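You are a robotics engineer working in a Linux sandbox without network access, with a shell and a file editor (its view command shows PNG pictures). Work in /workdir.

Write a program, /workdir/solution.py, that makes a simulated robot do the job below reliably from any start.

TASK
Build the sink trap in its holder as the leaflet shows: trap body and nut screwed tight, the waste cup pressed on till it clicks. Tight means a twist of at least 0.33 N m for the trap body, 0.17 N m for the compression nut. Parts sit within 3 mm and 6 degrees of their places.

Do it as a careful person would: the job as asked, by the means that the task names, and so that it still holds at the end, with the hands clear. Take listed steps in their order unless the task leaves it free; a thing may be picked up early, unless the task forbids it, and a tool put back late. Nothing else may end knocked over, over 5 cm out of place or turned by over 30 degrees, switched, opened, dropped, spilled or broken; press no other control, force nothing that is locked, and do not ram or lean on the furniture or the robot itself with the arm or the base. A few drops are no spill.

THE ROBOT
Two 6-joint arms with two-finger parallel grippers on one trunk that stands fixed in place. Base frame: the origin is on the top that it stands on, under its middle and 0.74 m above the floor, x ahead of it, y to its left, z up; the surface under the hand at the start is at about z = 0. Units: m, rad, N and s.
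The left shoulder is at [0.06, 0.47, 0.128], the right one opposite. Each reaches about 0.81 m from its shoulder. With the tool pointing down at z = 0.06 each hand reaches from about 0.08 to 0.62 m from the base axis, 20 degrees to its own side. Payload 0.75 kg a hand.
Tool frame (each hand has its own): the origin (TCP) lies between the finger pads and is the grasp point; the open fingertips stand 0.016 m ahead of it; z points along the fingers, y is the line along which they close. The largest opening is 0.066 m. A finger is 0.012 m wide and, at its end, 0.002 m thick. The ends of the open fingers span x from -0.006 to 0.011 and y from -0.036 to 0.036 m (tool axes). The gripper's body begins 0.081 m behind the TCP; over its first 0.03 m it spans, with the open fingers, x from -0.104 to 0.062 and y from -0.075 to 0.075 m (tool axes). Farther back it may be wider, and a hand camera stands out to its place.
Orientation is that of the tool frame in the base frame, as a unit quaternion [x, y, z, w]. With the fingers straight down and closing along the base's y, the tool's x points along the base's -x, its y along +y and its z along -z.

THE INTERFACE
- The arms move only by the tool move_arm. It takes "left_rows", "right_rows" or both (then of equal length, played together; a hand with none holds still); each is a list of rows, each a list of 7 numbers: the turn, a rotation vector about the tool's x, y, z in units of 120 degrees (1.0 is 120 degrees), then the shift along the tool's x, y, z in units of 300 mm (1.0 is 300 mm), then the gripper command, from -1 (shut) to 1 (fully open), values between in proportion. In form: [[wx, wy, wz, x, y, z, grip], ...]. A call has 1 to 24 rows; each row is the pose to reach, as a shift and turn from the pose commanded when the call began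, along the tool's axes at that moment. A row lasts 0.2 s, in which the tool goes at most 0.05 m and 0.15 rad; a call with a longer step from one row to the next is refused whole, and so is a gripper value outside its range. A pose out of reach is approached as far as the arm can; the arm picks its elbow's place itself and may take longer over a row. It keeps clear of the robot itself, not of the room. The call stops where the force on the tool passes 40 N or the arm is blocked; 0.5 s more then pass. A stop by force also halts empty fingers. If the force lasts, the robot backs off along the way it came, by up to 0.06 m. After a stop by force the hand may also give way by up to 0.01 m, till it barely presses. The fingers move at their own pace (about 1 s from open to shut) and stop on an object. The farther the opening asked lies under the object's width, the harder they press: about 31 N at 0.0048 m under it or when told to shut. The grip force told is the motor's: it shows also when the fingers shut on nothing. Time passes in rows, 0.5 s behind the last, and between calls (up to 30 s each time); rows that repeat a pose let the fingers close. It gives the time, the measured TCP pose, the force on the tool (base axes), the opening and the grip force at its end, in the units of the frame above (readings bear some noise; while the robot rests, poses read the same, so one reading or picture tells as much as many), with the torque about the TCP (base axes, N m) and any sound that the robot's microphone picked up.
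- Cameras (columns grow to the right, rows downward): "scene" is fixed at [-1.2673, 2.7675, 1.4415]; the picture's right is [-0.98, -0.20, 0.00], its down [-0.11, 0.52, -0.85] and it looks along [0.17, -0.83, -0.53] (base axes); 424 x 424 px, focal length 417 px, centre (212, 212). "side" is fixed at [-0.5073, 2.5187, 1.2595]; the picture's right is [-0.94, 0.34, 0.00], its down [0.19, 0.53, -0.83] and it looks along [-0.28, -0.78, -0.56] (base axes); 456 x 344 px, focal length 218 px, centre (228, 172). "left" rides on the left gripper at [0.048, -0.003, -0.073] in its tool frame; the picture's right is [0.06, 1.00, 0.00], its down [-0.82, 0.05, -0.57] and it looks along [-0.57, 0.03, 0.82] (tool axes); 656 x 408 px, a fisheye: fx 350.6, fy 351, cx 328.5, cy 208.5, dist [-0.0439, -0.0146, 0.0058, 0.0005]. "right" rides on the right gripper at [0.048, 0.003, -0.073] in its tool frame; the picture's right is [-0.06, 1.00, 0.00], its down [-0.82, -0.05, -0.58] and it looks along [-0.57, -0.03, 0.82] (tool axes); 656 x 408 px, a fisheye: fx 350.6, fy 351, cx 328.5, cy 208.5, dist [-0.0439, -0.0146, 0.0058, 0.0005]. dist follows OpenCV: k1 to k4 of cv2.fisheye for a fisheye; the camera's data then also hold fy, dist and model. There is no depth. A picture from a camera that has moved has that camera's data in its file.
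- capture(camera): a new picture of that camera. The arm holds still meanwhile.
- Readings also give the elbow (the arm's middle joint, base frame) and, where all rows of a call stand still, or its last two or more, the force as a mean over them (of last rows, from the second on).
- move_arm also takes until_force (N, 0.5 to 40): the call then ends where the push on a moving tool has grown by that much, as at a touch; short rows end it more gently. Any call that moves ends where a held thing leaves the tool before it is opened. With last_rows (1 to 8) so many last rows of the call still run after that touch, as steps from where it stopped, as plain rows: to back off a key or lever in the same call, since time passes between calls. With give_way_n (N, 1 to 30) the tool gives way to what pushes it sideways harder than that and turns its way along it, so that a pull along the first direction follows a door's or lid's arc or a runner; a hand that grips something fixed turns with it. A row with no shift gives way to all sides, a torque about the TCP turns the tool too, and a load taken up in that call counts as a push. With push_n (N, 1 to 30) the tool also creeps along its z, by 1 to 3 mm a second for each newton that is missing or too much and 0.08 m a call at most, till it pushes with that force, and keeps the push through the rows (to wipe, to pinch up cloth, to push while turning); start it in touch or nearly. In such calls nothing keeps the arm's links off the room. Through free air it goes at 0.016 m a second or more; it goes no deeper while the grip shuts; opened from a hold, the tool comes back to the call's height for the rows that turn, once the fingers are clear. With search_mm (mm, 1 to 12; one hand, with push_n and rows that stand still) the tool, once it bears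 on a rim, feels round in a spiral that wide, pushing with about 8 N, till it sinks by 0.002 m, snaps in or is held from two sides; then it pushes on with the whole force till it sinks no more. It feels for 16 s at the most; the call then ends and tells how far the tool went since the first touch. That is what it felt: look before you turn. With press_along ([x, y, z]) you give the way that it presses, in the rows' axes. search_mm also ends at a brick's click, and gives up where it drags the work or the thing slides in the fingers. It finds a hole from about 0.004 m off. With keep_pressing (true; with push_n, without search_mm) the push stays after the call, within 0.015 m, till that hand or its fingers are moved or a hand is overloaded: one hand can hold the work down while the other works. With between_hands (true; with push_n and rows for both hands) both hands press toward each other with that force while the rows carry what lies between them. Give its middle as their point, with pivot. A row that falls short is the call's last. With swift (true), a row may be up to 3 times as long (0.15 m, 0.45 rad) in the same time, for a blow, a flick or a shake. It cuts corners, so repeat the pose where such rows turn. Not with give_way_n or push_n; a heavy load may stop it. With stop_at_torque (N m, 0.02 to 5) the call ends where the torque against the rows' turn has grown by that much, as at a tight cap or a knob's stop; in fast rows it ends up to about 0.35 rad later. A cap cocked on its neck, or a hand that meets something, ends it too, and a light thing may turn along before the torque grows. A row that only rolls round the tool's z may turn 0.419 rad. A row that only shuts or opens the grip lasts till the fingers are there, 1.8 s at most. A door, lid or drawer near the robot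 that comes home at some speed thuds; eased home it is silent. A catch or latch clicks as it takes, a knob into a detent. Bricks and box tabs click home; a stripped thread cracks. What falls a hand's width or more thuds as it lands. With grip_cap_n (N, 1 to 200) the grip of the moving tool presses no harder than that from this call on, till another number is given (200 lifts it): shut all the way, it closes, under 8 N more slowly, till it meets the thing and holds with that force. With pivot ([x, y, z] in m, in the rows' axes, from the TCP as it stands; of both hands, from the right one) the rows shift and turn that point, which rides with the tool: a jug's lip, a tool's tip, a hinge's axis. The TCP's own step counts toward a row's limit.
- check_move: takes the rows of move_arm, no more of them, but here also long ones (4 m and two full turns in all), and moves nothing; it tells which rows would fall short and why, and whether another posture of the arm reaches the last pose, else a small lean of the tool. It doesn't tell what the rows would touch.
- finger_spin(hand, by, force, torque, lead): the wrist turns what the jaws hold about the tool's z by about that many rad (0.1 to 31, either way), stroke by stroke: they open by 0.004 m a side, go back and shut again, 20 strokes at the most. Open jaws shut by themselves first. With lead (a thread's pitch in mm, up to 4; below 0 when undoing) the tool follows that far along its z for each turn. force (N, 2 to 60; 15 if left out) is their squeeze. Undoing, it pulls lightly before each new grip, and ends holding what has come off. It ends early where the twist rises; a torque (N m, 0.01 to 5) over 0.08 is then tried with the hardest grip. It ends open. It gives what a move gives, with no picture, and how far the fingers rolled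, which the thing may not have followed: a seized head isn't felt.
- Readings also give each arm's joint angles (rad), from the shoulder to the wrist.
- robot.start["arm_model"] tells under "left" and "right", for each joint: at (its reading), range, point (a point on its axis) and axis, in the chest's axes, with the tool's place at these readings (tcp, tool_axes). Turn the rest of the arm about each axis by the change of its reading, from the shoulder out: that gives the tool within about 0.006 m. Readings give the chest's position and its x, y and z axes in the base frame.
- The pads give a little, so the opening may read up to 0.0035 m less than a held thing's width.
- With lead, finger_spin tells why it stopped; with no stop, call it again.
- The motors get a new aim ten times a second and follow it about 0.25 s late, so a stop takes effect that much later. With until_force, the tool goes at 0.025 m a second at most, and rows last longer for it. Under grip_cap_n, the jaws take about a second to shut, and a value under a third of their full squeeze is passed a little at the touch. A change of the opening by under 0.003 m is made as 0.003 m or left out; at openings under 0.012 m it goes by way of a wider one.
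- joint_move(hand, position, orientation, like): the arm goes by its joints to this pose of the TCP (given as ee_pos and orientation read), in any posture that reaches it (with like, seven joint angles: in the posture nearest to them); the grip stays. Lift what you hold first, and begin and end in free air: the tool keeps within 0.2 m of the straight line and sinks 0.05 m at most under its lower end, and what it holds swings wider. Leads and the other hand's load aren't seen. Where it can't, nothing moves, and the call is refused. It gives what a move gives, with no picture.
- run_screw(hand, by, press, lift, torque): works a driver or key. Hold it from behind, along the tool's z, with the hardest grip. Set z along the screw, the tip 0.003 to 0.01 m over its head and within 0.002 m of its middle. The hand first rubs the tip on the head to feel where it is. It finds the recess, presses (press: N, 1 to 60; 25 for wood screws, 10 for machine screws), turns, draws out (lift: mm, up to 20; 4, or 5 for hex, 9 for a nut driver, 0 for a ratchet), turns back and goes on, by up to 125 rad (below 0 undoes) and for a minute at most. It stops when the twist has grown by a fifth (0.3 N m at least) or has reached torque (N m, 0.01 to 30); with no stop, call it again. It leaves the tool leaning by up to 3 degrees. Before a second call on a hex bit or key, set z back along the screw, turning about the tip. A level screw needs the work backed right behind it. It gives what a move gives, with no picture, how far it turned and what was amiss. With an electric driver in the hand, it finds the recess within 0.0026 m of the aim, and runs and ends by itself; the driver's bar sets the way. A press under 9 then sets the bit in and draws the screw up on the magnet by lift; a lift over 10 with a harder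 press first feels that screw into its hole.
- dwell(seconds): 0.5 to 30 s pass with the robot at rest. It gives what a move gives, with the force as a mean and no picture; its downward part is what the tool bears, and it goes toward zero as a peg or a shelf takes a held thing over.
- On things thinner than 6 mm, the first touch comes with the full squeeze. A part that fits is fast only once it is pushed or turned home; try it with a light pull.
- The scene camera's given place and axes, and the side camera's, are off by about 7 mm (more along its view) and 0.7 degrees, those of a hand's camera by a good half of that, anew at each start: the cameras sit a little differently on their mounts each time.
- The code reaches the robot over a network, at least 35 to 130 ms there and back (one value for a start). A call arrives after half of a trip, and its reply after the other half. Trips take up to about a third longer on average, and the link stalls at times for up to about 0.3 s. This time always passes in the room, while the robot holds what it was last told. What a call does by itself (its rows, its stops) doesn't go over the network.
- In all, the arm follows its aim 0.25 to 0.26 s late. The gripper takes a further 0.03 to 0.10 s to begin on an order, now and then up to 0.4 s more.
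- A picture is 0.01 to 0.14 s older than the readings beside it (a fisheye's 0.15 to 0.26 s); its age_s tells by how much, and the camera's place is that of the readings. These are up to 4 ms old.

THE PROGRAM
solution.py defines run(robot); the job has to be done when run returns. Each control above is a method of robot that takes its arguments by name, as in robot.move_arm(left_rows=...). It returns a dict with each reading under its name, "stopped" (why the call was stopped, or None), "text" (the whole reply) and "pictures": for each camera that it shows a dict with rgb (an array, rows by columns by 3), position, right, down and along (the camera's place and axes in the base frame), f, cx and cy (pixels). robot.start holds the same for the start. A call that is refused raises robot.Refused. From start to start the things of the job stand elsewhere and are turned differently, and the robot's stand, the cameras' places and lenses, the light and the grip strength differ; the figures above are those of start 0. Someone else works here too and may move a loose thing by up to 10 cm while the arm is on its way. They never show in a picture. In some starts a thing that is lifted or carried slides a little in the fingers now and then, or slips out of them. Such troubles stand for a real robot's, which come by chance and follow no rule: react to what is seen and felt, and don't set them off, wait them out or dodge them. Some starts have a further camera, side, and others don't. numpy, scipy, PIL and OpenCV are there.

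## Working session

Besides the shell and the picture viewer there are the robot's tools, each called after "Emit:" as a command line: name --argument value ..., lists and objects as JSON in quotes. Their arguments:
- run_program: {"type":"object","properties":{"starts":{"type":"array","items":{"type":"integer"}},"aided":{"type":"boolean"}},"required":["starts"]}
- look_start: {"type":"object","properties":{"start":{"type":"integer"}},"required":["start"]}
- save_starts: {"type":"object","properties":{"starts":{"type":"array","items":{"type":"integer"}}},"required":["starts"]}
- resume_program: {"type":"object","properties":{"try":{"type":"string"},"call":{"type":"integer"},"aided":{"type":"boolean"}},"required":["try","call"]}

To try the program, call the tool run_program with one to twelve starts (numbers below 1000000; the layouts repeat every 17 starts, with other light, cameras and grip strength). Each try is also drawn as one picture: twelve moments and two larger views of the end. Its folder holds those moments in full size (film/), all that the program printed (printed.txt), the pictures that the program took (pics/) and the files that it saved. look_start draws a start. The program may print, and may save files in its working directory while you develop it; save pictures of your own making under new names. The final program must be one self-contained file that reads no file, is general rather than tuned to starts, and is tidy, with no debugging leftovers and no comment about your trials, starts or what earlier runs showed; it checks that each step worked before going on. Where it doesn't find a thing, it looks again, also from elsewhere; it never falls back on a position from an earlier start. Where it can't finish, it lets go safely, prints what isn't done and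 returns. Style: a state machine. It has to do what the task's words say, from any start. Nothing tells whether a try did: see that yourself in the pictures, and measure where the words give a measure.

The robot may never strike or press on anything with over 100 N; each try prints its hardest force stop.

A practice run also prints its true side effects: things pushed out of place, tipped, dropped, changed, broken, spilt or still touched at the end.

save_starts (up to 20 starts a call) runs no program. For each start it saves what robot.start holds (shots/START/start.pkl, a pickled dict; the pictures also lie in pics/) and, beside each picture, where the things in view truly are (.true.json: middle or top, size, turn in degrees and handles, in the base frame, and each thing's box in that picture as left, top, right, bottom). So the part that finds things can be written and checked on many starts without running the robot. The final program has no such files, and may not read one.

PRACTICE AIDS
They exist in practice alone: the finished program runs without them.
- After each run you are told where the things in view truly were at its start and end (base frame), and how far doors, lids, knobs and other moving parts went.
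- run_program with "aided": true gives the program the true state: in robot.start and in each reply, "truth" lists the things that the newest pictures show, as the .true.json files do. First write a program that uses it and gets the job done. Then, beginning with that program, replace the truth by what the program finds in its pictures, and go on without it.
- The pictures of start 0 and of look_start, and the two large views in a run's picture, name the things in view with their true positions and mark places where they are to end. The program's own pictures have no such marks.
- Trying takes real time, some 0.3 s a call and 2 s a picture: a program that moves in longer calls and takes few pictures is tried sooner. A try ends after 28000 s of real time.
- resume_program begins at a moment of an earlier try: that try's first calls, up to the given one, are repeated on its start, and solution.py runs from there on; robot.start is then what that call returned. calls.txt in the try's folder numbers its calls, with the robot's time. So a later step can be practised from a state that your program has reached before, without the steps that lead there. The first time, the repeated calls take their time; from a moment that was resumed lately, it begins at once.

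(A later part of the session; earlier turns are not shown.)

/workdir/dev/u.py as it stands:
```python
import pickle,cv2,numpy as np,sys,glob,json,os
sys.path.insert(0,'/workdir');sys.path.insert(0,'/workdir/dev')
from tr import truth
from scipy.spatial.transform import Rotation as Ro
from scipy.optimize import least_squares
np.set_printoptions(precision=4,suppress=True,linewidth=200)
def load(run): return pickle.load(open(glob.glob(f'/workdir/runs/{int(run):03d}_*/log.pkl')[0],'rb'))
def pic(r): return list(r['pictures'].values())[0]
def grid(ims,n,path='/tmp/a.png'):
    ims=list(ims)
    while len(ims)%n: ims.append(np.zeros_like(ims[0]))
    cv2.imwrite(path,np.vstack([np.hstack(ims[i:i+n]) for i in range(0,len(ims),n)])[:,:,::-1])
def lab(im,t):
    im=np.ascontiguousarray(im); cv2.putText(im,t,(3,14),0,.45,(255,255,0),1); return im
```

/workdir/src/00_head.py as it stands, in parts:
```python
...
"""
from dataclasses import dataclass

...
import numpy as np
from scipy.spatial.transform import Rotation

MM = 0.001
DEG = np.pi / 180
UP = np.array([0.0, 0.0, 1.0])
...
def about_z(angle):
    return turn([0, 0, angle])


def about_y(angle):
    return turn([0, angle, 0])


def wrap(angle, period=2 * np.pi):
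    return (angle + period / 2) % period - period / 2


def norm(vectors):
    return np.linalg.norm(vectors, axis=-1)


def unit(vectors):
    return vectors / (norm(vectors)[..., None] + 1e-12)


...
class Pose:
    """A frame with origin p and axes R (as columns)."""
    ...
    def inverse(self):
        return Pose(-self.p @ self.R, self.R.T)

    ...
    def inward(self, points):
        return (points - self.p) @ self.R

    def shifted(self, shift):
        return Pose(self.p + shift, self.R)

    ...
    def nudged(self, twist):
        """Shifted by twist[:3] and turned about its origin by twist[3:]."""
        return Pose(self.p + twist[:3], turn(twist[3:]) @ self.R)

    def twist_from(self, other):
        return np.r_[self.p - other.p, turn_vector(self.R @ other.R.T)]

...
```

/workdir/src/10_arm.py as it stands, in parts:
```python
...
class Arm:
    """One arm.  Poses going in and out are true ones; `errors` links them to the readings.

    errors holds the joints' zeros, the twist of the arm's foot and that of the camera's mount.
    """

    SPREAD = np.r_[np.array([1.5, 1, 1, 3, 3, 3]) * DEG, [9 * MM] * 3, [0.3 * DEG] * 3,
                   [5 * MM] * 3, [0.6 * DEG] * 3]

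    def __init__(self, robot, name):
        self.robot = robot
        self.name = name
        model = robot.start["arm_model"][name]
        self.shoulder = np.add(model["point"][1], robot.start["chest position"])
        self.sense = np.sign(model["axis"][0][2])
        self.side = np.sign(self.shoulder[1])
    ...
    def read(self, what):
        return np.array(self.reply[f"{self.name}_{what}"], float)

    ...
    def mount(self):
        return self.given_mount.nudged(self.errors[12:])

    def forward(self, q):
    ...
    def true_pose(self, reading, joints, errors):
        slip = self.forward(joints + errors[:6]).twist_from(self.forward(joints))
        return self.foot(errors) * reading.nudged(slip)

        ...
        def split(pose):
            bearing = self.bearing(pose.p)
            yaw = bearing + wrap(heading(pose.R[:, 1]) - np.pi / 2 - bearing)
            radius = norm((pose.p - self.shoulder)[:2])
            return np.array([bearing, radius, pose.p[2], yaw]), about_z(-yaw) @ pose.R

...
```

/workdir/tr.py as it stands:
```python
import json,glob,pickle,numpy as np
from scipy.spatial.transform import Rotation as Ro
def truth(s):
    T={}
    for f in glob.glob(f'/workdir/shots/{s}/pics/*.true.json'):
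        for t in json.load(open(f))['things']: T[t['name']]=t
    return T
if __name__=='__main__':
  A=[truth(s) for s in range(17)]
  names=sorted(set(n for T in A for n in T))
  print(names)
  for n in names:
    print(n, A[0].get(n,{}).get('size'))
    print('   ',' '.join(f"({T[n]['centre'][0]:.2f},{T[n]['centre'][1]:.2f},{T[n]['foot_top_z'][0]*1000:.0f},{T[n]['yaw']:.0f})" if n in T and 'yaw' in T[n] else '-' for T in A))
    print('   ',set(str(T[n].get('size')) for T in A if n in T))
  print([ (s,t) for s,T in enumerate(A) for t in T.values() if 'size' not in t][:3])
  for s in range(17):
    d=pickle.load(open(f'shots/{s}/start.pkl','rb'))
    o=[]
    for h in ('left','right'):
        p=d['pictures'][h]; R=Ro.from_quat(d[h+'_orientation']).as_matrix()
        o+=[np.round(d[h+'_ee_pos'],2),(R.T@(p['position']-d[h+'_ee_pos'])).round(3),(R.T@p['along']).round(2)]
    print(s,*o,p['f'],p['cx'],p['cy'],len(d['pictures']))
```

View /tmp/a.png

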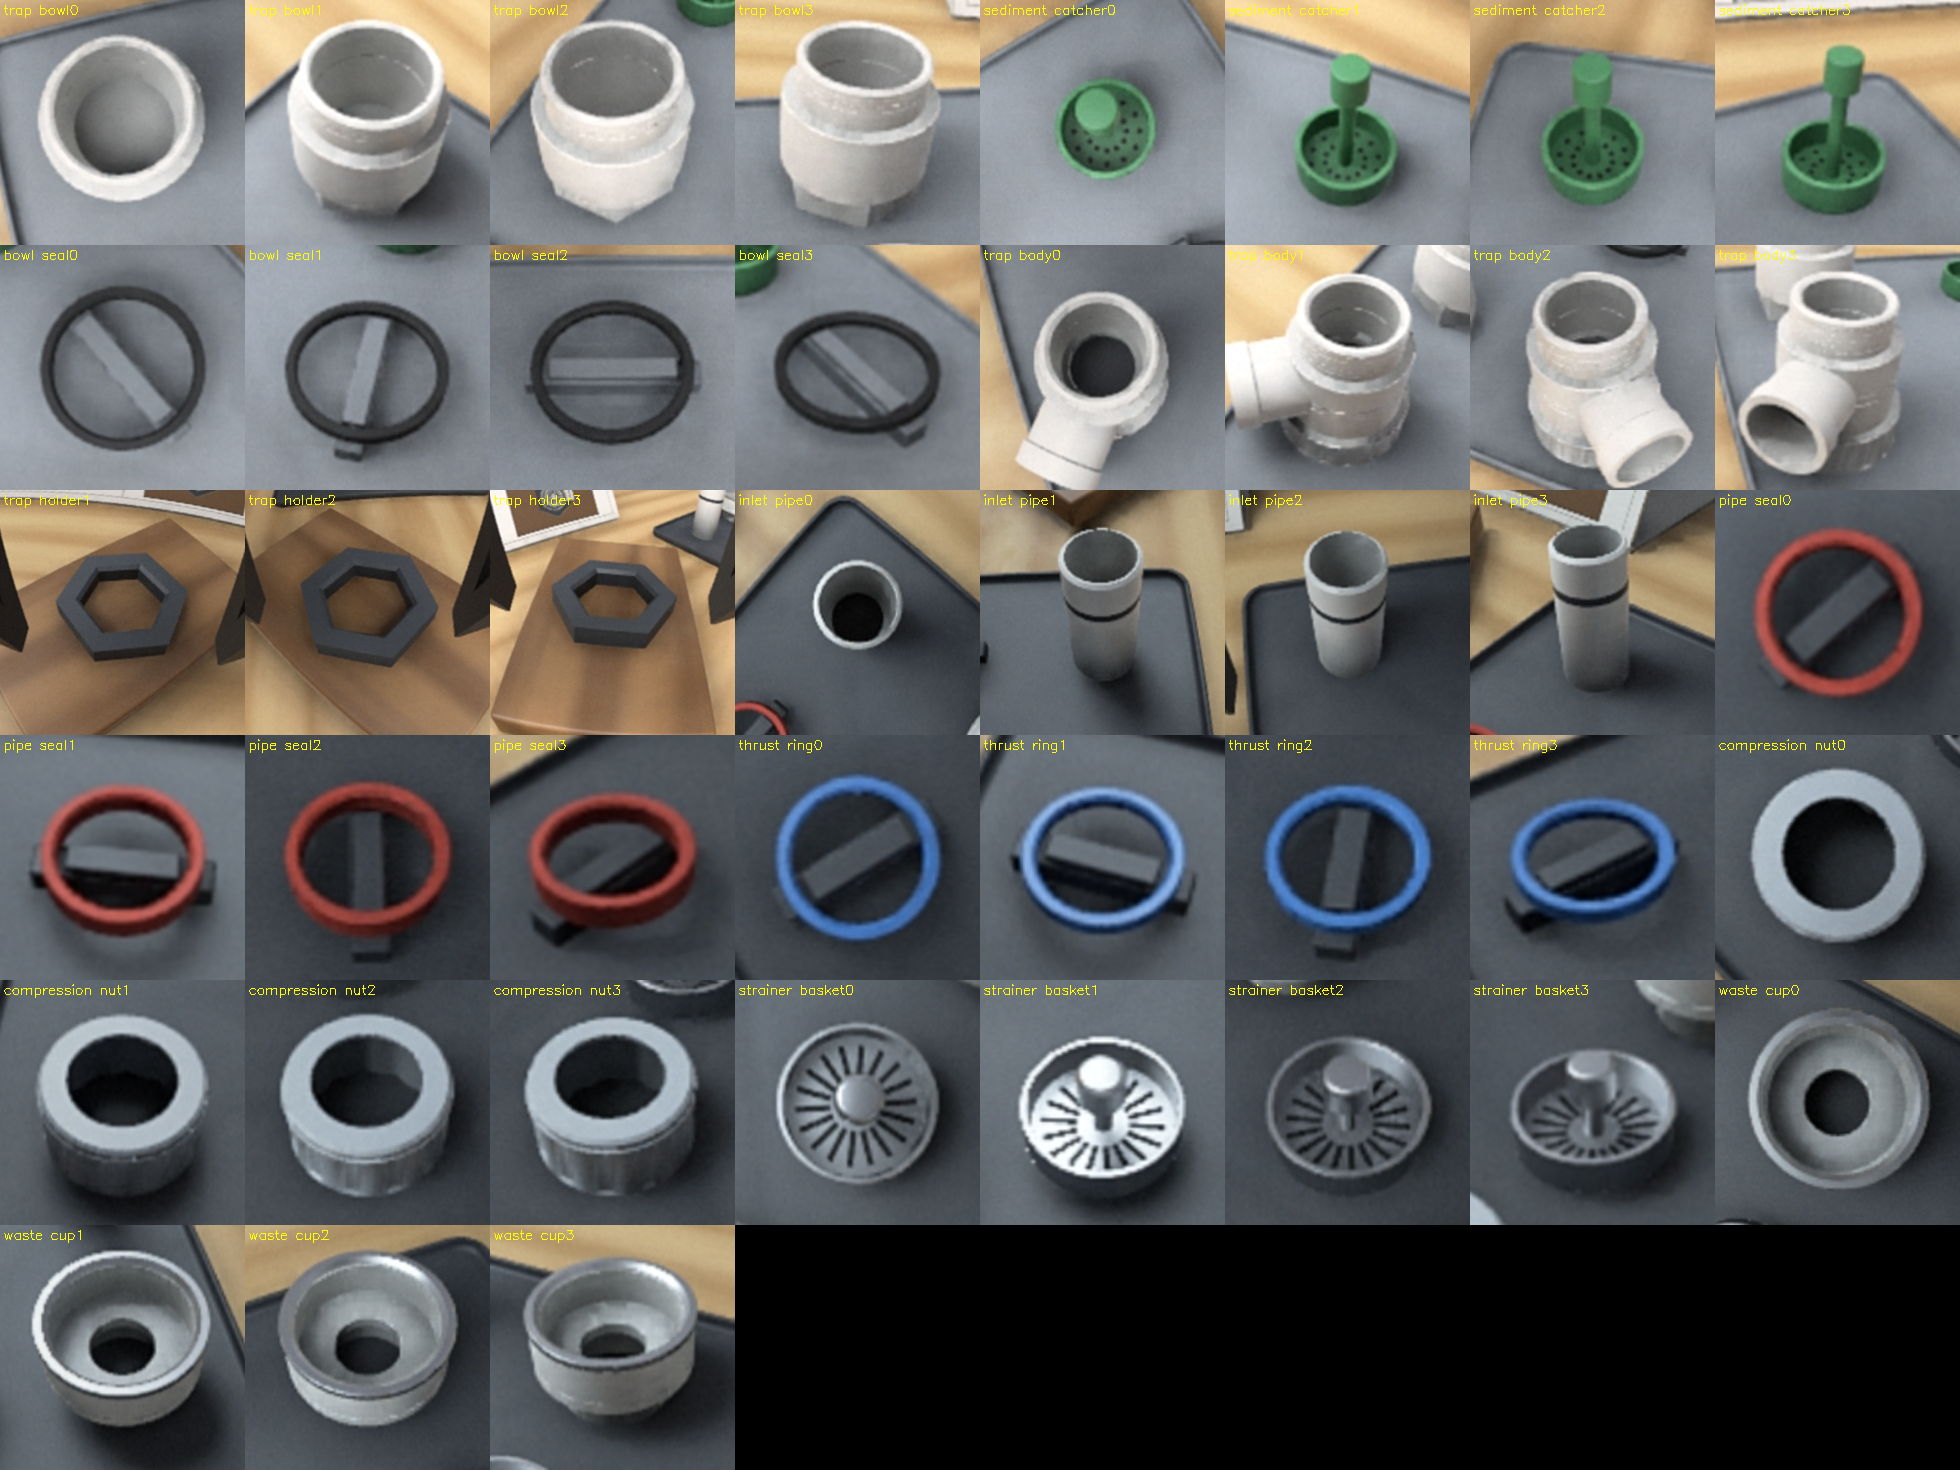

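```bash
cd /workdir && cat > src/20_shapes.py <<'E'


# ------------------------------------------------------------------ shapes

RAY_STEPS = np.r_[np.arange(0.8, 10, 0.8), np.arange(10, 110, 1.6)] * MM


class Solid:
    """A section (r, z in mm, anticlockwise) swept round an axis, smoothly or in six flats.

    `edges` lists for points on its edges: the place, the direction and the two faces' normals.
    """

    def __init__(self, section, hexagonal=False, frame=Pose()):
        self.hexagonal, self.frame = hexagonal, frame
        section = np.array(section, float)
        raster = np.zeros((320, 180), np.uint8)
        cv2.fillPoly(raster, [np.round((section + [0, 1]) * 64).astype(np.int32)], 1, shift=4)
        self.raster = cv2.erode(raster, np.ones((3, 3), np.uint8), borderType=cv2.BORDER_REPLICATE)
        sides, shares = (6, np.arange(1, 10) / 10) if hexagonal else (60, [0.5])
        half = np.tan(np.pi / sides)
        corners = np.insert(section, 1, 0, axis=1) * MM
        runs = np.roll(corners, -1, axis=0) - corners
        normals = unit(np.cross([0, 1, 0], runs))
        edges = []
        for corner, run, before, after in zip(corners, runs, np.roll(normals, 1, axis=0), normals):
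            if corner[0] > 0 and before @ run < 0:
                edges += [[corner + [0, corner[0] * half * (2 * share - 1), 0], [0, 1, 0], before, after]
                          for share in shares]
            count = int(abs(run[2]) / (2.5 * MM)) if corner[0] > 0 else 0
            for point in corner + run * (np.arange(count)[:, None] + 0.5) / max(count, 1):
                edges.append([point + [0, point[0] * half, 0], unit(run),
                              after, about_z(2 * np.pi / sides) @ after])
        self.edges = np.vstack([np.array(edges) @ (frame.R @ about_z(2 * np.pi * side / sides)).T
                                for side in range(sides)])
        self.edges[:, 0] += frame.p

    def holds(self, points):
        points = self.frame.inward(points) * (4 / MM)
        radius = np.hypot(points[..., 0], points[..., 1])
        if self.hexagonal:
            radius *= np.cos(wrap(np.arctan2(points[..., 1], points[..., 0]), 60 * DEG))
        rows = np.clip(points[..., 2] + 4.5, 0, self.raster.shape[0] - 1).astype(int)
        return self.raster[rows, np.minimum(radius + 0.5, self.raster.shape[1] - 1).astype(int)] > 0


@dataclass(eq=False)
class Shape:
    name: str
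    tint: str           # the colour channel in which it stands out
    levels: tuple       # heights at which its foot usually stands, mm
    marks: list         # circles to search for: r (below 0 for a hole) and z, mm
    solids: list
    period: float = 0   # the turn after which it looks the same; 0 if round

    def __post_init__(self):
        self.edges = np.vstack([solid.edges for solid in self.solids])
        self.height = self.edges[:, 0, 2].max()
        self.radius = norm(self.edges[:, 0, :2]).max()
        self.crown = self.marks[0][1] * MM * UP

    def hides(self, points, eye):
        rays = points[:, None] + unit(eye - points)[:, None] * RAY_STEPS[:, None]
        return np.any([solid.holds(rays).any(axis=1) for solid in self.solids], axis=0)

    def outline(self, eye):
        """Edge points seen from the eye, their directions, and the way in which the tint falls."""
        points, along, first, second = self.edges.transpose(1, 0, 2)
        facing = [np.sum((eye - points) * normals, axis=1) > 0 for normals in (first, second)]
        contour = facing[0] != facing[1]
        drop = (first - second)[:, 2:]
        crease = facing[0] & facing[1] & (abs(drop[:, 0]) > 0.8) & (self.tint == "light")
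        out = np.where(contour[:, None], first + second, (second - first) * drop)
        seen = contour | crease
        seen[seen] = ~self.hides(points[seen], eye)
        return points[seen], along[seen], out[seen]


def ring(inner, outer, top, bottom=0):
    return [(inner, bottom), (outer, bottom), (outer, top), (inner, top)]


HOLDER = Shape("trap holder", "blue", (0,), [(40, 39), (40, 24), (-28, 39), (-26, 24)],
               [Solid([(25, 24), (38.2, 24), (38.2, 39), (26.9, 39), (25, 36)], hexagonal=True)], 60 * DEG)
BOWL = Shape("trap bowl", "light", (4,), [(24, 61), (-20.4, 61)],
             [Solid([(0, 16), (29, 16), (29, 45.5), (24, 45.5), (24, 61), (20.4, 61), (20.4, 18), (0, 18)]),
              Solid(ring(0, 24.3, 16), hexagonal=True)], 60 * DEG)
CATCHER = Shape("sediment catcher", "green", (4,), [(19.2, 15), (19.2, 0), (6.3, 58.5)],
                [Solid([(0, 0), (19.2, 0), (19.2, 15), (17.1, 15), (17.1, 2), (2.5, 2), (2.5, 45), (6.3, 45),
                        (6.3, 58.5), (0, 58.5)])])
BOWL_SEAL = Shape("bowl seal", "dark", (12,), [(28.7, 2.5), (-24.1, 2.5)], [Solid(ring(24.3, 28.5, 4.4, 0.4))])
BODY = Shape("trap body", "light", (4, 0), [(20.6, 67.2), (-16.45, 67.2)],
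             [Solid([(25, 0), (29, 0), (29, 18), (25, 18), (25, 53), (20.6, 53), (20.6, 67.2), (16.45, 67.2),
                     (16.45, 38), (13.5, 38), (13.5, 16), (25, 16)]),
              Solid(ring(14, 17, 49, 18), frame=Pose([0, 0, 36 * MM], about_y(90 * DEG)))], 360 * DEG)
PIPE = Shape("inlet pipe", "light", (4,), [(15.8, 72.8), (-13.4, 72.8)], [Solid(ring(13.65, 15.9, 72.6))])
PIPE_SEAL = Shape("pipe seal", "red", (12,), [(20.8, 4), (-16.4, 4)], [Solid(ring(16.8, 20.3, 7.8, 0.2))])
THRUST_RING = Shape("thrust ring", "blue", (12,), [(20.6, 2.5), (-16.6, 2.5)], [Solid(ring(16.8, 20.3, 4.8, 0.2))])
NUT = Shape("compression nut", "light", (4, 0), [(25.5, 27), (-16.65, 27)],
            [Solid([(21, 0), (26.2, 0), (25.8, 27), (16.65, 27.3), (16.65, 24), (21, 24)])])
CUP = Shape("waste cup", "light", (4,), [(29.4, 38.5), (-12, 20)],
            [Solid([(16, 0), (19, 0), (19, 16), (28, 17), (28, 36.5), (29.4, 36.5), (29.4, 38.5), (24.7, 38.5),
                    (24.7, 21), (12, 20), (12, 16), (16, 16)])])
STRAINER = Shape("strainer basket", "light", (4,), [(24, 15.1), (-21.6, 15.1), (6.4, 30.5)],
                 [Solid([(0, 0), (24, 0), (24, 15.1), (22, 15.1), (22, 2), (2.5, 2), (2.5, 19), (6.4, 19),
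                         (6.4, 30.5), (0, 30.5)])])
SHAPES = [HOLDER, BOWL, CATCHER, BOWL_SEAL, BODY, PIPE, PIPE_SEAL, THRUST_RING, NUT, CUP, STRAINER]


class Fingers:
    """The fingers as their hand's camera sees them, in the tool's frame (mm, y from the pad outward)."""

    CORNERS = np.array([(-33, 8.8, -71), (-19.75, 5.1, -35), (-1.18, -0.12, 15.9), (8.57, -0.13, 15.9),
                        (8.57, 2.1, 15.9), (14.14, 14.4, -12), (17.5, 21, -26), (25, 30, -28), (25, 90, -30),
                        (25, 90, -71)])

    def __init__(self, gap):
        self.sides = [(self.CORNERS * MM + [0, gap / 2, 0]) * [1, side, 1] for side in (1, -1)]

    def borders(self):
        return [np.vstack([np.linspace(a, b, 8) for a, b in zip(corners, np.roll(corners, -1, axis=0))])
                for corners in self.sides]

    def outline(self, eye):
        edges = []
        for corners in self.sides:
            middle = corners[1:6].mean(axis=0)
            for first, count in ((1, 25), (2, 10), (4, 20)):
                start, end = corners[first:first + 2]
                edges += [(point, unit(end - start), point - middle)
                          for point in np.linspace(start, end, count + 2)[1:-1]]
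        return np.array(edges).transpose(1, 0, 2)
E
cat > src/30_vision.py <<'E'


# ------------------------------------------------------------------ vision

TINTS = {
    "light": lambda r, g, b: np.minimum(r, b),
    "dark": lambda r, g, b: -(r + g + b) / 3,
    "red": lambda r, g, b: r - g,
    "green": lambda r, g, b: g - r,
    "blue": lambda r, g, b: b - r,
}
FAINT = 3.0     # grey levels per pixel at which an edge counts by half


def sample(image, pixels):
    spots = pixels.reshape(len(pixels), -1, 2).astype(np.float32)
    values = cv2.remap(image, spots, None, cv2.INTER_LINEAR) if len(pixels) else np.zeros(0)
    return values.reshape(pixels.shape[:-1] + image.shape[2:])


class View:
    """A hand camera's picture with the readings that go with it."""

    def __init__(self, arm, picture):
        self.arm, self.picture = arm, picture
        self.reading, self.joints, self.gap = arm.reading, arm.joints, arm.gap
        self.gradients = {}
        self.update()

    def camera_for(self, errors):
        return self.arm.true_pose(self.reading, self.joints, errors) * self.arm.mount_for(errors)

    def update(self):
        """Takes over the arm's latest calibration."""
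        self.camera = self.camera_for(self.arm.errors)
        free = np.zeros(self.picture["rgb"].shape[:2], np.uint8)
        cv2.circle(free, (int(self.picture["cx"]), int(self.picture["cy"])), 340, 1, -1)
        for border in Fingers(self.gap).borders():
            cv2.fillPoly(free, [np.round(self.pixels(self.arm.mount.inward(border))).astype(np.int32)], 0)
        self.free = cv2.erode(free, np.ones((9, 9), np.uint8), borderValue=0)

    def from_hand(self):
        """The same view with the tool's frame in place of the base frame."""
        view = copy(self)
        view.camera = self.arm.mount
        return view

    def pixels(self, rays):
        lens = self.picture
        off_axis = np.hypot(rays[..., 0], rays[..., 1]) + 1e-12
        angle = np.arctan2(off_axis, rays[..., 2])
        bent = angle * np.polyval(np.r_[lens["dist"][::-1], 1], np.minimum(angle, 1.4) ** 2)
        return (rays[..., :2] * (bent / off_axis)[..., None] * [lens["f"], lens["fy"]]
                + [lens["cx"] - 0.5, lens["cy"] - 0.5])

    def project(self, points):
        return self.pixels(self.camera.inward(points))

    def shows(self, points):
        return sample(self.free, self.project(points)) > 0

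    def tinted(self, tint):
        return TINTS[tint](*cv2.split(self.picture["rgb"].astype(np.float32)))

    def fall(self, tint, pixels, normals, blur=0.8):
        """How steeply the tint falls along the normals."""
        if (tint, blur) not in self.gradients:
            image = cv2.GaussianBlur(self.tinted(tint), (0, 0), blur)
            self.gradients[tint, blur] = np.dstack(np.gradient(image)[::-1]) * max(blur, 1)
        return -np.sum(sample(self.gradients[tint, blur], pixels) * normals, axis=-1)

    def outline(self, shape, pose, screens=()):
        """The shape's edge points that neither fingers nor screens hide, and their normals in the picture."""
        points, along, out = shape.outline(pose.inward(self.camera.p))
        points, along, out = pose.outward(points), along @ pose.R.T, out @ pose.R.T
        seen = self.shows(points)
        for screen, place in screens:
            seen &= ~screen.hides(place.inward(points), place.inward(self.camera.p))
        points, along, out = points[seen], along[seen], out[seen]
        pixels = self.project(points)
        normals = unit(self.project(points + 1e-5 * along) - pixels) @ [[0, 1], [-1, 0]]
        outward = np.sum((self.project(points + 1e-5 * out) - pixels) * normals, axis=1)
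        return points, normals * np.sign(outward)[:, None]

    def match(self, tint, points, normals, reach):
        """For each point the offset (pixels) to the likeliest edge within reach, and a weight."""
        offsets = np.arange(-reach - 1, reach + 1.1, 0.5)
        spots = self.project(points)[:, None] + normals[:, None] * offsets[:, None]
        fall = self.fall(tint, spots, normals[:, None])
        before, here, after = fall[:, :-4], fall[:, 2:-2], fall[:, 4:]
        peaks = np.where((here >= fall[:, 1:-3]) & (here >= fall[:, 3:-1]), np.maximum(here, 0), 0)
        best = np.arange(len(points)), np.argmax(peaks * np.exp(-1.5 * (offsets[2:-2] / reach) ** 2), axis=1)
        fine = (after - before)[best] / np.maximum(4 * here - 2 * before - 2 * after, 1e-6)[best]
        return offsets[2:-2][best[1]] + np.clip(fine, -0.5, 0.5), peaks[best] ** 2 / (peaks[best] ** 2 + FAINT ** 2)


@dataclass
class Fit:
    pose: Pose
    support: float      # the share of the outline in sight that lies on an edge
    count: int          # points of the outline in sight


def fit(views, shape, pose, spread, reaches=(6, 4, 3, 2, 2), screens=()):
    """Draws the shape's outline onto the edges in the views; spread is the doubt in the first pose."""
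    start, support = pose, np.zeros(0)
    for reach in reaches:
        matrix = np.diag(1 / np.square(spread))
        pull = matrix @ start.twist_from(pose)
        support = np.zeros(0)
        for view in views:
            points, normals = view.outline(shape, pose, screens)
            offsets, weights = view.match(shape.tint, points, normals, reach)
            moved = view.project(points[:, None] + 1e-5 * np.eye(3)) - view.project(points)[:, None]
            slopes = np.sum(moved * normals[:, None], axis=2) / 1e-5
            slopes = np.c_[slopes, np.cross(points - pose.p, slopes)]
            weights = weights / (1 + (2.5 * offsets / reach) ** 2)
            matrix += (slopes.T * weights) @ slopes
            pull += (slopes.T * weights) @ offsets
            support = np.r_[support, weights]
        pose = pose.nudged(np.linalg.solve(matrix, pull))
    return Fit(pose, support.sum() / max(len(support), 1), len(support))


def contrast(views, shape, pose, blur, screens=()):
    """How well the shape's outline agrees with the views, from -1 to 1."""
    falls = np.zeros(1)
    for view in views:
        points, normals = view.outline(shape, pose, screens)
        falls = np.r_[falls, view.fall(shape.tint, view.project(points), normals, blur)]
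    return np.mean(falls / (abs(falls) + 2 * FAINT))


def best_shift(view, shape, pose, shifts, blur, screens=()):
    """The pose shifted to where the outline agrees best with the view, and that agreement."""
    points, normals = view.outline(shape, pose, screens)
    falls = view.fall(shape.tint, view.project(points + shifts[:, None]), normals, blur)
    scores = np.sum(falls / (abs(falls) + 2 * FAINT), axis=1) / (len(points) + 1)
    return pose.shifted(shifts[np.argmax(scores)]), scores.max()


def lattice(*spans, step):
    """Shifts that fill a box of the given half widths."""
    axes = [np.arange(-round(span / step), round(span / step) + 1) * step for span in spans]
    return np.stack(np.meshgrid(*axes), axis=-1).reshape(-1, len(spans))


def search(views, shape, centre, span, level, cell=1.25 * MM):
    """Maps how well the shape's marks agree with the views for each place of its foot round the centre."""
    coarse = int(span / cell / 4) + 1
    ticks = (np.arange(8 * coarse) - 4 * coarse + 0.5) * cell
    places = np.dstack(np.meshgrid(centre[0] + ticks, centre[1] + ticks, [level]))
    scores = np.zeros(places.shape[:2], np.float32)
    for height in {z for _, z in shape.marks}:
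        plane = cv2.resize(places, (coarse, coarse), interpolation=cv2.INTER_AREA) + height * MM * UP
        field, total = np.zeros((2,) + scores.shape, np.float32), 0.3
        for view in views:
            nearness = np.minimum(0.3 / norm(plane - view.camera.p), 1) ** 4
            layers = cv2.resize(np.dstack([view.project(plane), nearness]).astype(np.float32), scores.shape)
            image = cv2.GaussianBlur(sample(view.tinted(shape.tint), layers[..., :2]), (0, 0), 0.6)
            weight = sample(view.free, layers[..., :2]) * layers[..., 2]
            slope = np.array(np.gradient(image)[::-1])
            field += slope * (weight / (np.hypot(*slope) + 2 * FAINT))
            total = total + weight
        size = int(shape.radius / cell) + 3
        spokes = np.array(np.mgrid[-size:size + 1, -size:size + 1][::-1]) * cell
        distance = np.hypot(*spokes) + 1e-9
        kernel = 0
        for radius in (r * MM for r, z in shape.marks if z == height):
            band = np.exp(-((distance - abs(radius)) / cell) ** 2)
            kernel = kernel - np.sign(radius) * spokes / distance * band / band.sum()
        scores += sum(cv2.filter2D(layer / total, -1, weights, borderType=cv2.BORDER_CONSTANT)
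                      for layer, weights in zip(field, kernel))
    return places.reshape(-1, 3), scores.ravel() / len(shape.marks)
E
python3 - <<'E'
s=open('/workdir/src/10_arm.py').read()
s=s.replace('''        return self.given_mount.nudged(self.errors[12:])
''','''        return self.mount_for(self.errors)

    def mount_for(self, errors):
        return Pose().nudged(errors[12:]) * self.given_mount
''').replace("[5 * MM] * 3, [0.6 * DEG] * 3]","[0.2 * MM] * 3, [0.2 * DEG] * 3]")
open('/workdir/src/10_arm.py','w').write(s)
s=open('/workdir/src/00_head.py').read()
s=s.replace("from dataclasses","from copy import copy\nfrom dataclasses").replace("from scipy.spatial","from scipy.optimize import least_squares\nfrom scipy.spatial")
open('/workdir/src/00_head.py','w').write(s)
s=open('/workdir/src/20_shapes.py').read()
s=s.replace('''                        (25, 90, -71)])
''','''                        (25, 90, -71)])
    tint = "dark"
''')
open('/workdir/src/20_shapes.py','w').write(s)
s=open('/workdir/src/30_vision.py').read()
s=s.replace('''    spots = pixels.reshape(len(pixels), -1, 2).astype(np.float32)
    values = cv2.remap(image, spots, None, cv2.INTER_LINEAR) if len(pixels) else np.zeros(0)
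    return values.reshape(pixels.shape[:-1] + image.shape[2:])
''','''    shape = pixels.shape[:-1] + image.shape[2:]
    if not pixels.size:
        return np.zeros(shape)
    spots = pixels.reshape(len(pixels), -1, 2).astype(np.float32)
    return cv2.remap(image, spots, None, cv2.INTER_LINEAR).reshape(shape)
''')
open('/workdir/src/30_vision.py','w').write(s)
E
cat > src/40_calib.py <<'E'


# ------------------------------------------------------------- calibration

def doubt(across, up, tilt, yaw):
    """A spread for `fit`, from mm and degrees."""
    return np.r_[np.array([across, across, up]) * MM, np.array([tilt, tilt, yaw]) * DEG]


def calibrate_mount(arm, views):
    """Finds the camera's place on the hand from the fingers, which stay sharp in the mean of all views."""
    view = views[0].from_hand()
    view.picture = dict(view.picture, rgb=np.mean([other.picture["rgb"] for other in views], axis=0))
    view.gradients, view.free = {}, np.ones_like(view.free)
    fingers = Fingers(view.gap)
    pose, _ = best_shift(view, fingers, Pose(), lattice(*[12 * MM] * 3, step=MM), blur=3)
    found = fit([view], fingers, pose, doubt(5, 5, 0.5, 0.5), reaches=(8, 6, 4, 3, 2, 2))
    arm.given_mount = found.pose.inverse() * arm.mount
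    arm.errors[12:] = 0
    for other in views:
        other.update()
    return found


def rough_sightings(views):
    """Each view's best match for each shape, where several views roughly agree on its place."""
    sightings, places = [], {}
    for shape in SHAPES:
        hits = []
        for view in views:
            ahead = view.camera.p + 0.2 * view.camera.R[:, 2]
            spots, scores = search([view], shape, ahead, 0.22, shape.levels[0] * MM, cell=1.7 * MM)
            hits.append((view, spots[np.argmax(scores)], scores.max()))
        _, spots, scores = map(np.array, zip(*hits))
        near = norm(spots[:, None] - spots) < 0.05
        agreed = near[np.argmax(near @ scores ** 4)]
        agreed &= scores > 0.6 * scores[agreed].max()
        places[shape] = Pose(spots[agreed].mean(axis=0))
        sightings += [(view, shape, view.project(spot + shape.crown))
                      for (view, spot, _), kept in zip(hits, agreed) if kept]
    return sightings, places


def fine_sightings(views, places, reaches):
    sightings = []
    for view in views:
        for shape, place in places.items():
            crown = place.outward(shape.crown)
            if norm(crown - view.camera.p) < 0.42 and view.shows(crown[None])[0]:
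                screens = [(other, spot) for other, spot in places.items()
                           if other is not shape and norm(spot.p - place.p) < 0.13]
                found = fit([view], shape, place, doubt(5, 1, 0.01, 0.01), reaches, screens)
                if found.support > 0.45 and found.count > 60:
                    sightings.append((view, shape, view.project(found.pose.outward(shape.crown))))
    return sightings


def adjust(arms, sightings, places, scatter):
    """Solves for the arms' errors and the shapes' places; returns the sightings' misses in pixels."""
    shapes = list(places)
    by_view = {}
    for view, shape, pixel in sightings:
        by_view.setdefault(view, []).append(np.r_[shapes.index(shape), pixel])
    by_view = {view: np.array(rows) for view, rows in by_view.items()}
    crowns = np.array([shape.crown for shape in shapes])
    levels = np.array([np.mean(shape.levels) for shape in shapes]) * MM
    slack = np.array([np.std(shape.levels) + 0.3 for shape in shapes]) * MM

    def unpack(values):
        errors, feet = np.split(values, [len(arms) * len(Arm.SPREAD)])
        return dict(zip(arms, errors.reshape(len(arms), -1) * Arm.SPREAD)), feet.reshape(-1, 3) * 0.01

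    def misses(values):
        errors, feet = unpack(values)
        return np.vstack([view.pixels(view.camera_for(errors[view.arm]).inward((feet + crowns)[rows[:, 0].astype(int)]))
                          - rows[:, 1:] for view, rows in by_view.items()])

    def residuals(values):
        miss = misses(values) / scatter
        size = norm(miss)[:, None] / 2 + 1e-9
        return np.r_[(miss * np.sqrt(np.log1p(size ** 2)) / size).ravel(),
                     values[:-3 * len(shapes)], (unpack(values)[1][:, 2] - levels) / slack]

    first = np.concatenate([arm.errors / Arm.SPREAD for arm in arms] + [places[shape].p / 0.01 for shape in shapes])
    best = least_squares(residuals, first, ftol=1e-3, max_nfev=12).x
    errors, feet = unpack(best)
    for arm in arms:
        arm.errors = errors[arm]
    for shape, foot in zip(shapes, feet):
        places[shape] = Pose(foot, places[shape].R)
    return norm(misses(best))


def best_turn(views, shape, pose, screens=()):
    """The pose turned about its axis to where the outline agrees best with the views."""
    poses = [pose * Pose(R=about_z(angle)) for angle in np.arange(0, shape.period, 6 * DEG)] or [pose]
    return max(poses, key=lambda turned: contrast(views, shape, turned, 1.5, screens))
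E
cat > dev/lib.py <<'E'
import glob,time
from u import *
exec(compile(''.join(open(f).read() for f in sorted(glob.glob('/workdir/src/*.py'))),'src','exec'))
open('/tmp/src.py','w').write(''.join(open(f).read() for f in sorted(glob.glob('/workdir/src/*.py'))))
class Rb:
    def __init__(s,st): s.start=st
BY={s.name:s for s in SHAPES}
def tfoot(t):
    o=np.r_[t['centre'][:2],t['foot_top_z'][0]]
    if t['name']=='trap body': o=o-about_z(np.radians(t['yaw']))@[.01,0,0]
    return Pose(o,about_z(t['yaw']*DEG))
def survey(path):
    st,L=pickle.load(open(path,'rb')); rb=Rb(st); A={h:Arm(rb,h) for h in('left','right')}; V=[]
    for tag,h,rep,p,tr in L:
        A[h].reply=rep; V.append(View(A[h],p))
    return A,V
def over(v,items,k=2,mask=True):
    im=cv2.resize(v.picture['rgb'].astype(np.uint8),None,fx=k,fy=k,interpolation=cv2.INTER_CUBIC)
    if mask:
        cs,_=cv2.findContours(cv2.resize(v.free,None,fx=k,fy=k),cv2.RETR_LIST,cv2.CHAIN_APPROX_NONE); cv2.drawContours(im,cs,-1,(0,255,255))
    for sh,po in items:
        P,N=v.outline(sh,po,[i for i in items if i[0] is not sh and hasattr(i[0],'hides')])
        o,w=v.match(sh.tint,P,N,2); w=w/(1+(1.25*o)**2)
        for u,ww in zip(v.project(P),w): cv2.circle(im,tuple(np.round((u+.5)*k-.5).astype(int).tolist()),1 if k>1 else 0,(0,255,0) if ww>.5 else (255,0,255),-1)
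    return im
SURV=sorted(glob.glob('/workdir/runs/00[89]_*/log.pkl'))
E
cat > dev/t1.py <<'E'
from lib import *
for path in SURV[int(sys.argv[1]):int(sys.argv[2])]:
    s=int(path.split('start')[1].split('/')[0]); T=truth(s%17); A,V=survey(path); arms=list(A.values()); print('=== start',s); t=time.time()
    for a in arms:
        g=a.given_mount; f=calibrate_mount(a,[v for v in V if v.arm is a]); print(a.name,'%.2f'%f.support,a.given_mount.twist_from(g)/np.r_[[MM]*3,[DEG]*3])
    print('t',time.time()-t)
    S,P=rough_sightings(V); print('t',time.time()-t)
    print({sh.name[-6:]:(sum(x[1] is sh for x in S),int(norm(P[sh].p-tfoot(T[sh.name]).p)/MM)) for sh in P})
    m=adjust(arms,S,P,3); print('t',time.time()-t,np.percentile(m,[50,80,95,100]))
    for re,sc in(((8,5,3,2),1),((3,2,2),.4)):
        for v in V: v.update()
        for sh in P:
            if sh.period:
                vs=[v for v in V if norm(v.camera.p-P[sh].p)<.36]; P[sh]=fit(vs,sh,best_turn(vs,sh,P[sh]),doubt(2,1,.01,5)).pose
        S=fine_sightings(V,P,re); m=adjust(arms,S,P,sc); print('t',time.time()-t,len(S),np.percentile(m,[50,80,95,100]))
    for a in arms: print((a.errors/np.r_[[DEG]*6,[MM]*3,[DEG]*3,[MM]*3,[DEG]*3]).round(1))
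    print(' '.join(f"{sh.name[-6:]}:{sum(x[1] is sh for x in S)}{((P[sh].p-tfoot(T[sh.name]).p)/MM).round(1)}"+(f"{wrap(P[sh].yaw-T[sh.name]['yaw']*DEG,sh.period)/DEG:.1f}" if sh.period else '') for sh in P))
    for v in V: v.update()
    grid([over(v,list(P.items()),1.5)[::-1,::-1] for v in (V[0],V[6],V[10],V[14])],2)
E
cd dev && python3 t1.py 4 5
```

```text
=== start 20
left 0.97 [-1.7687  2.0975  2.2277 -0.2228 -0.1188  0.092 ]
right 0.96 [-0.1301  3.5562 -5.4751 -0.2572 -0.4297  0.0582]
t 0.47710752487182617
t 3.8417270183563232
{'holder': (8, 3), 'p bowl': (2, 14), 'atcher': (6, 12), 'l seal': (7, 15), 'p body': (3, 614), 't pipe': (3, 5), 'e seal': (5, 6), 't ring': (1, 8), 'on nut': (3, 8), 'te cup': (4, 5), 'basket': (5, 7)}
t 5.925403594970703 [ 0.8409  1.1961  3.7853 14.5885]
t 11.06107497215271 50 [0.3301 0.5449 0.6528 0.856 ]
t 13.056833744049072 52 [0.2402 0.435  0.5804 0.6915]
[ 1.1  0.4 -0.5 -3.8 -1.9 -1.2 -1.7 -1.7 -0.2  0.3  0.1 -0.  -0.   0.2 -0.1  0.2  0.   0. ]
[ 0.5  0.1  0.  -1.6 -1.4  0.8  1.7  1.7  0.1 -0.1 -0.   0.  -0.1  0.1  0.  -0.1 -0.   0. ]
holder:11[ 6.3  0.8 -0. ]0.2 p bowl:4[ 6.4  1.7 -0.2]-12.8 atcher:6[7.1 0.9 0.3] l seal:8[ 6.1  1.  -0.1] p body:0[-8190.9 25259.5    -2. ]-93.4 t pipe:4[ 5.8  0.5 -0.2] e seal:6[6.1 0.7 0.2] t ring:4[6.2 0.7 0. ] on nut:0[-28078.6  28447.2     -2. ] te cup:4[6.7 0.6 0.1] basket:5[ 5.9  1.  -0.1]
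```

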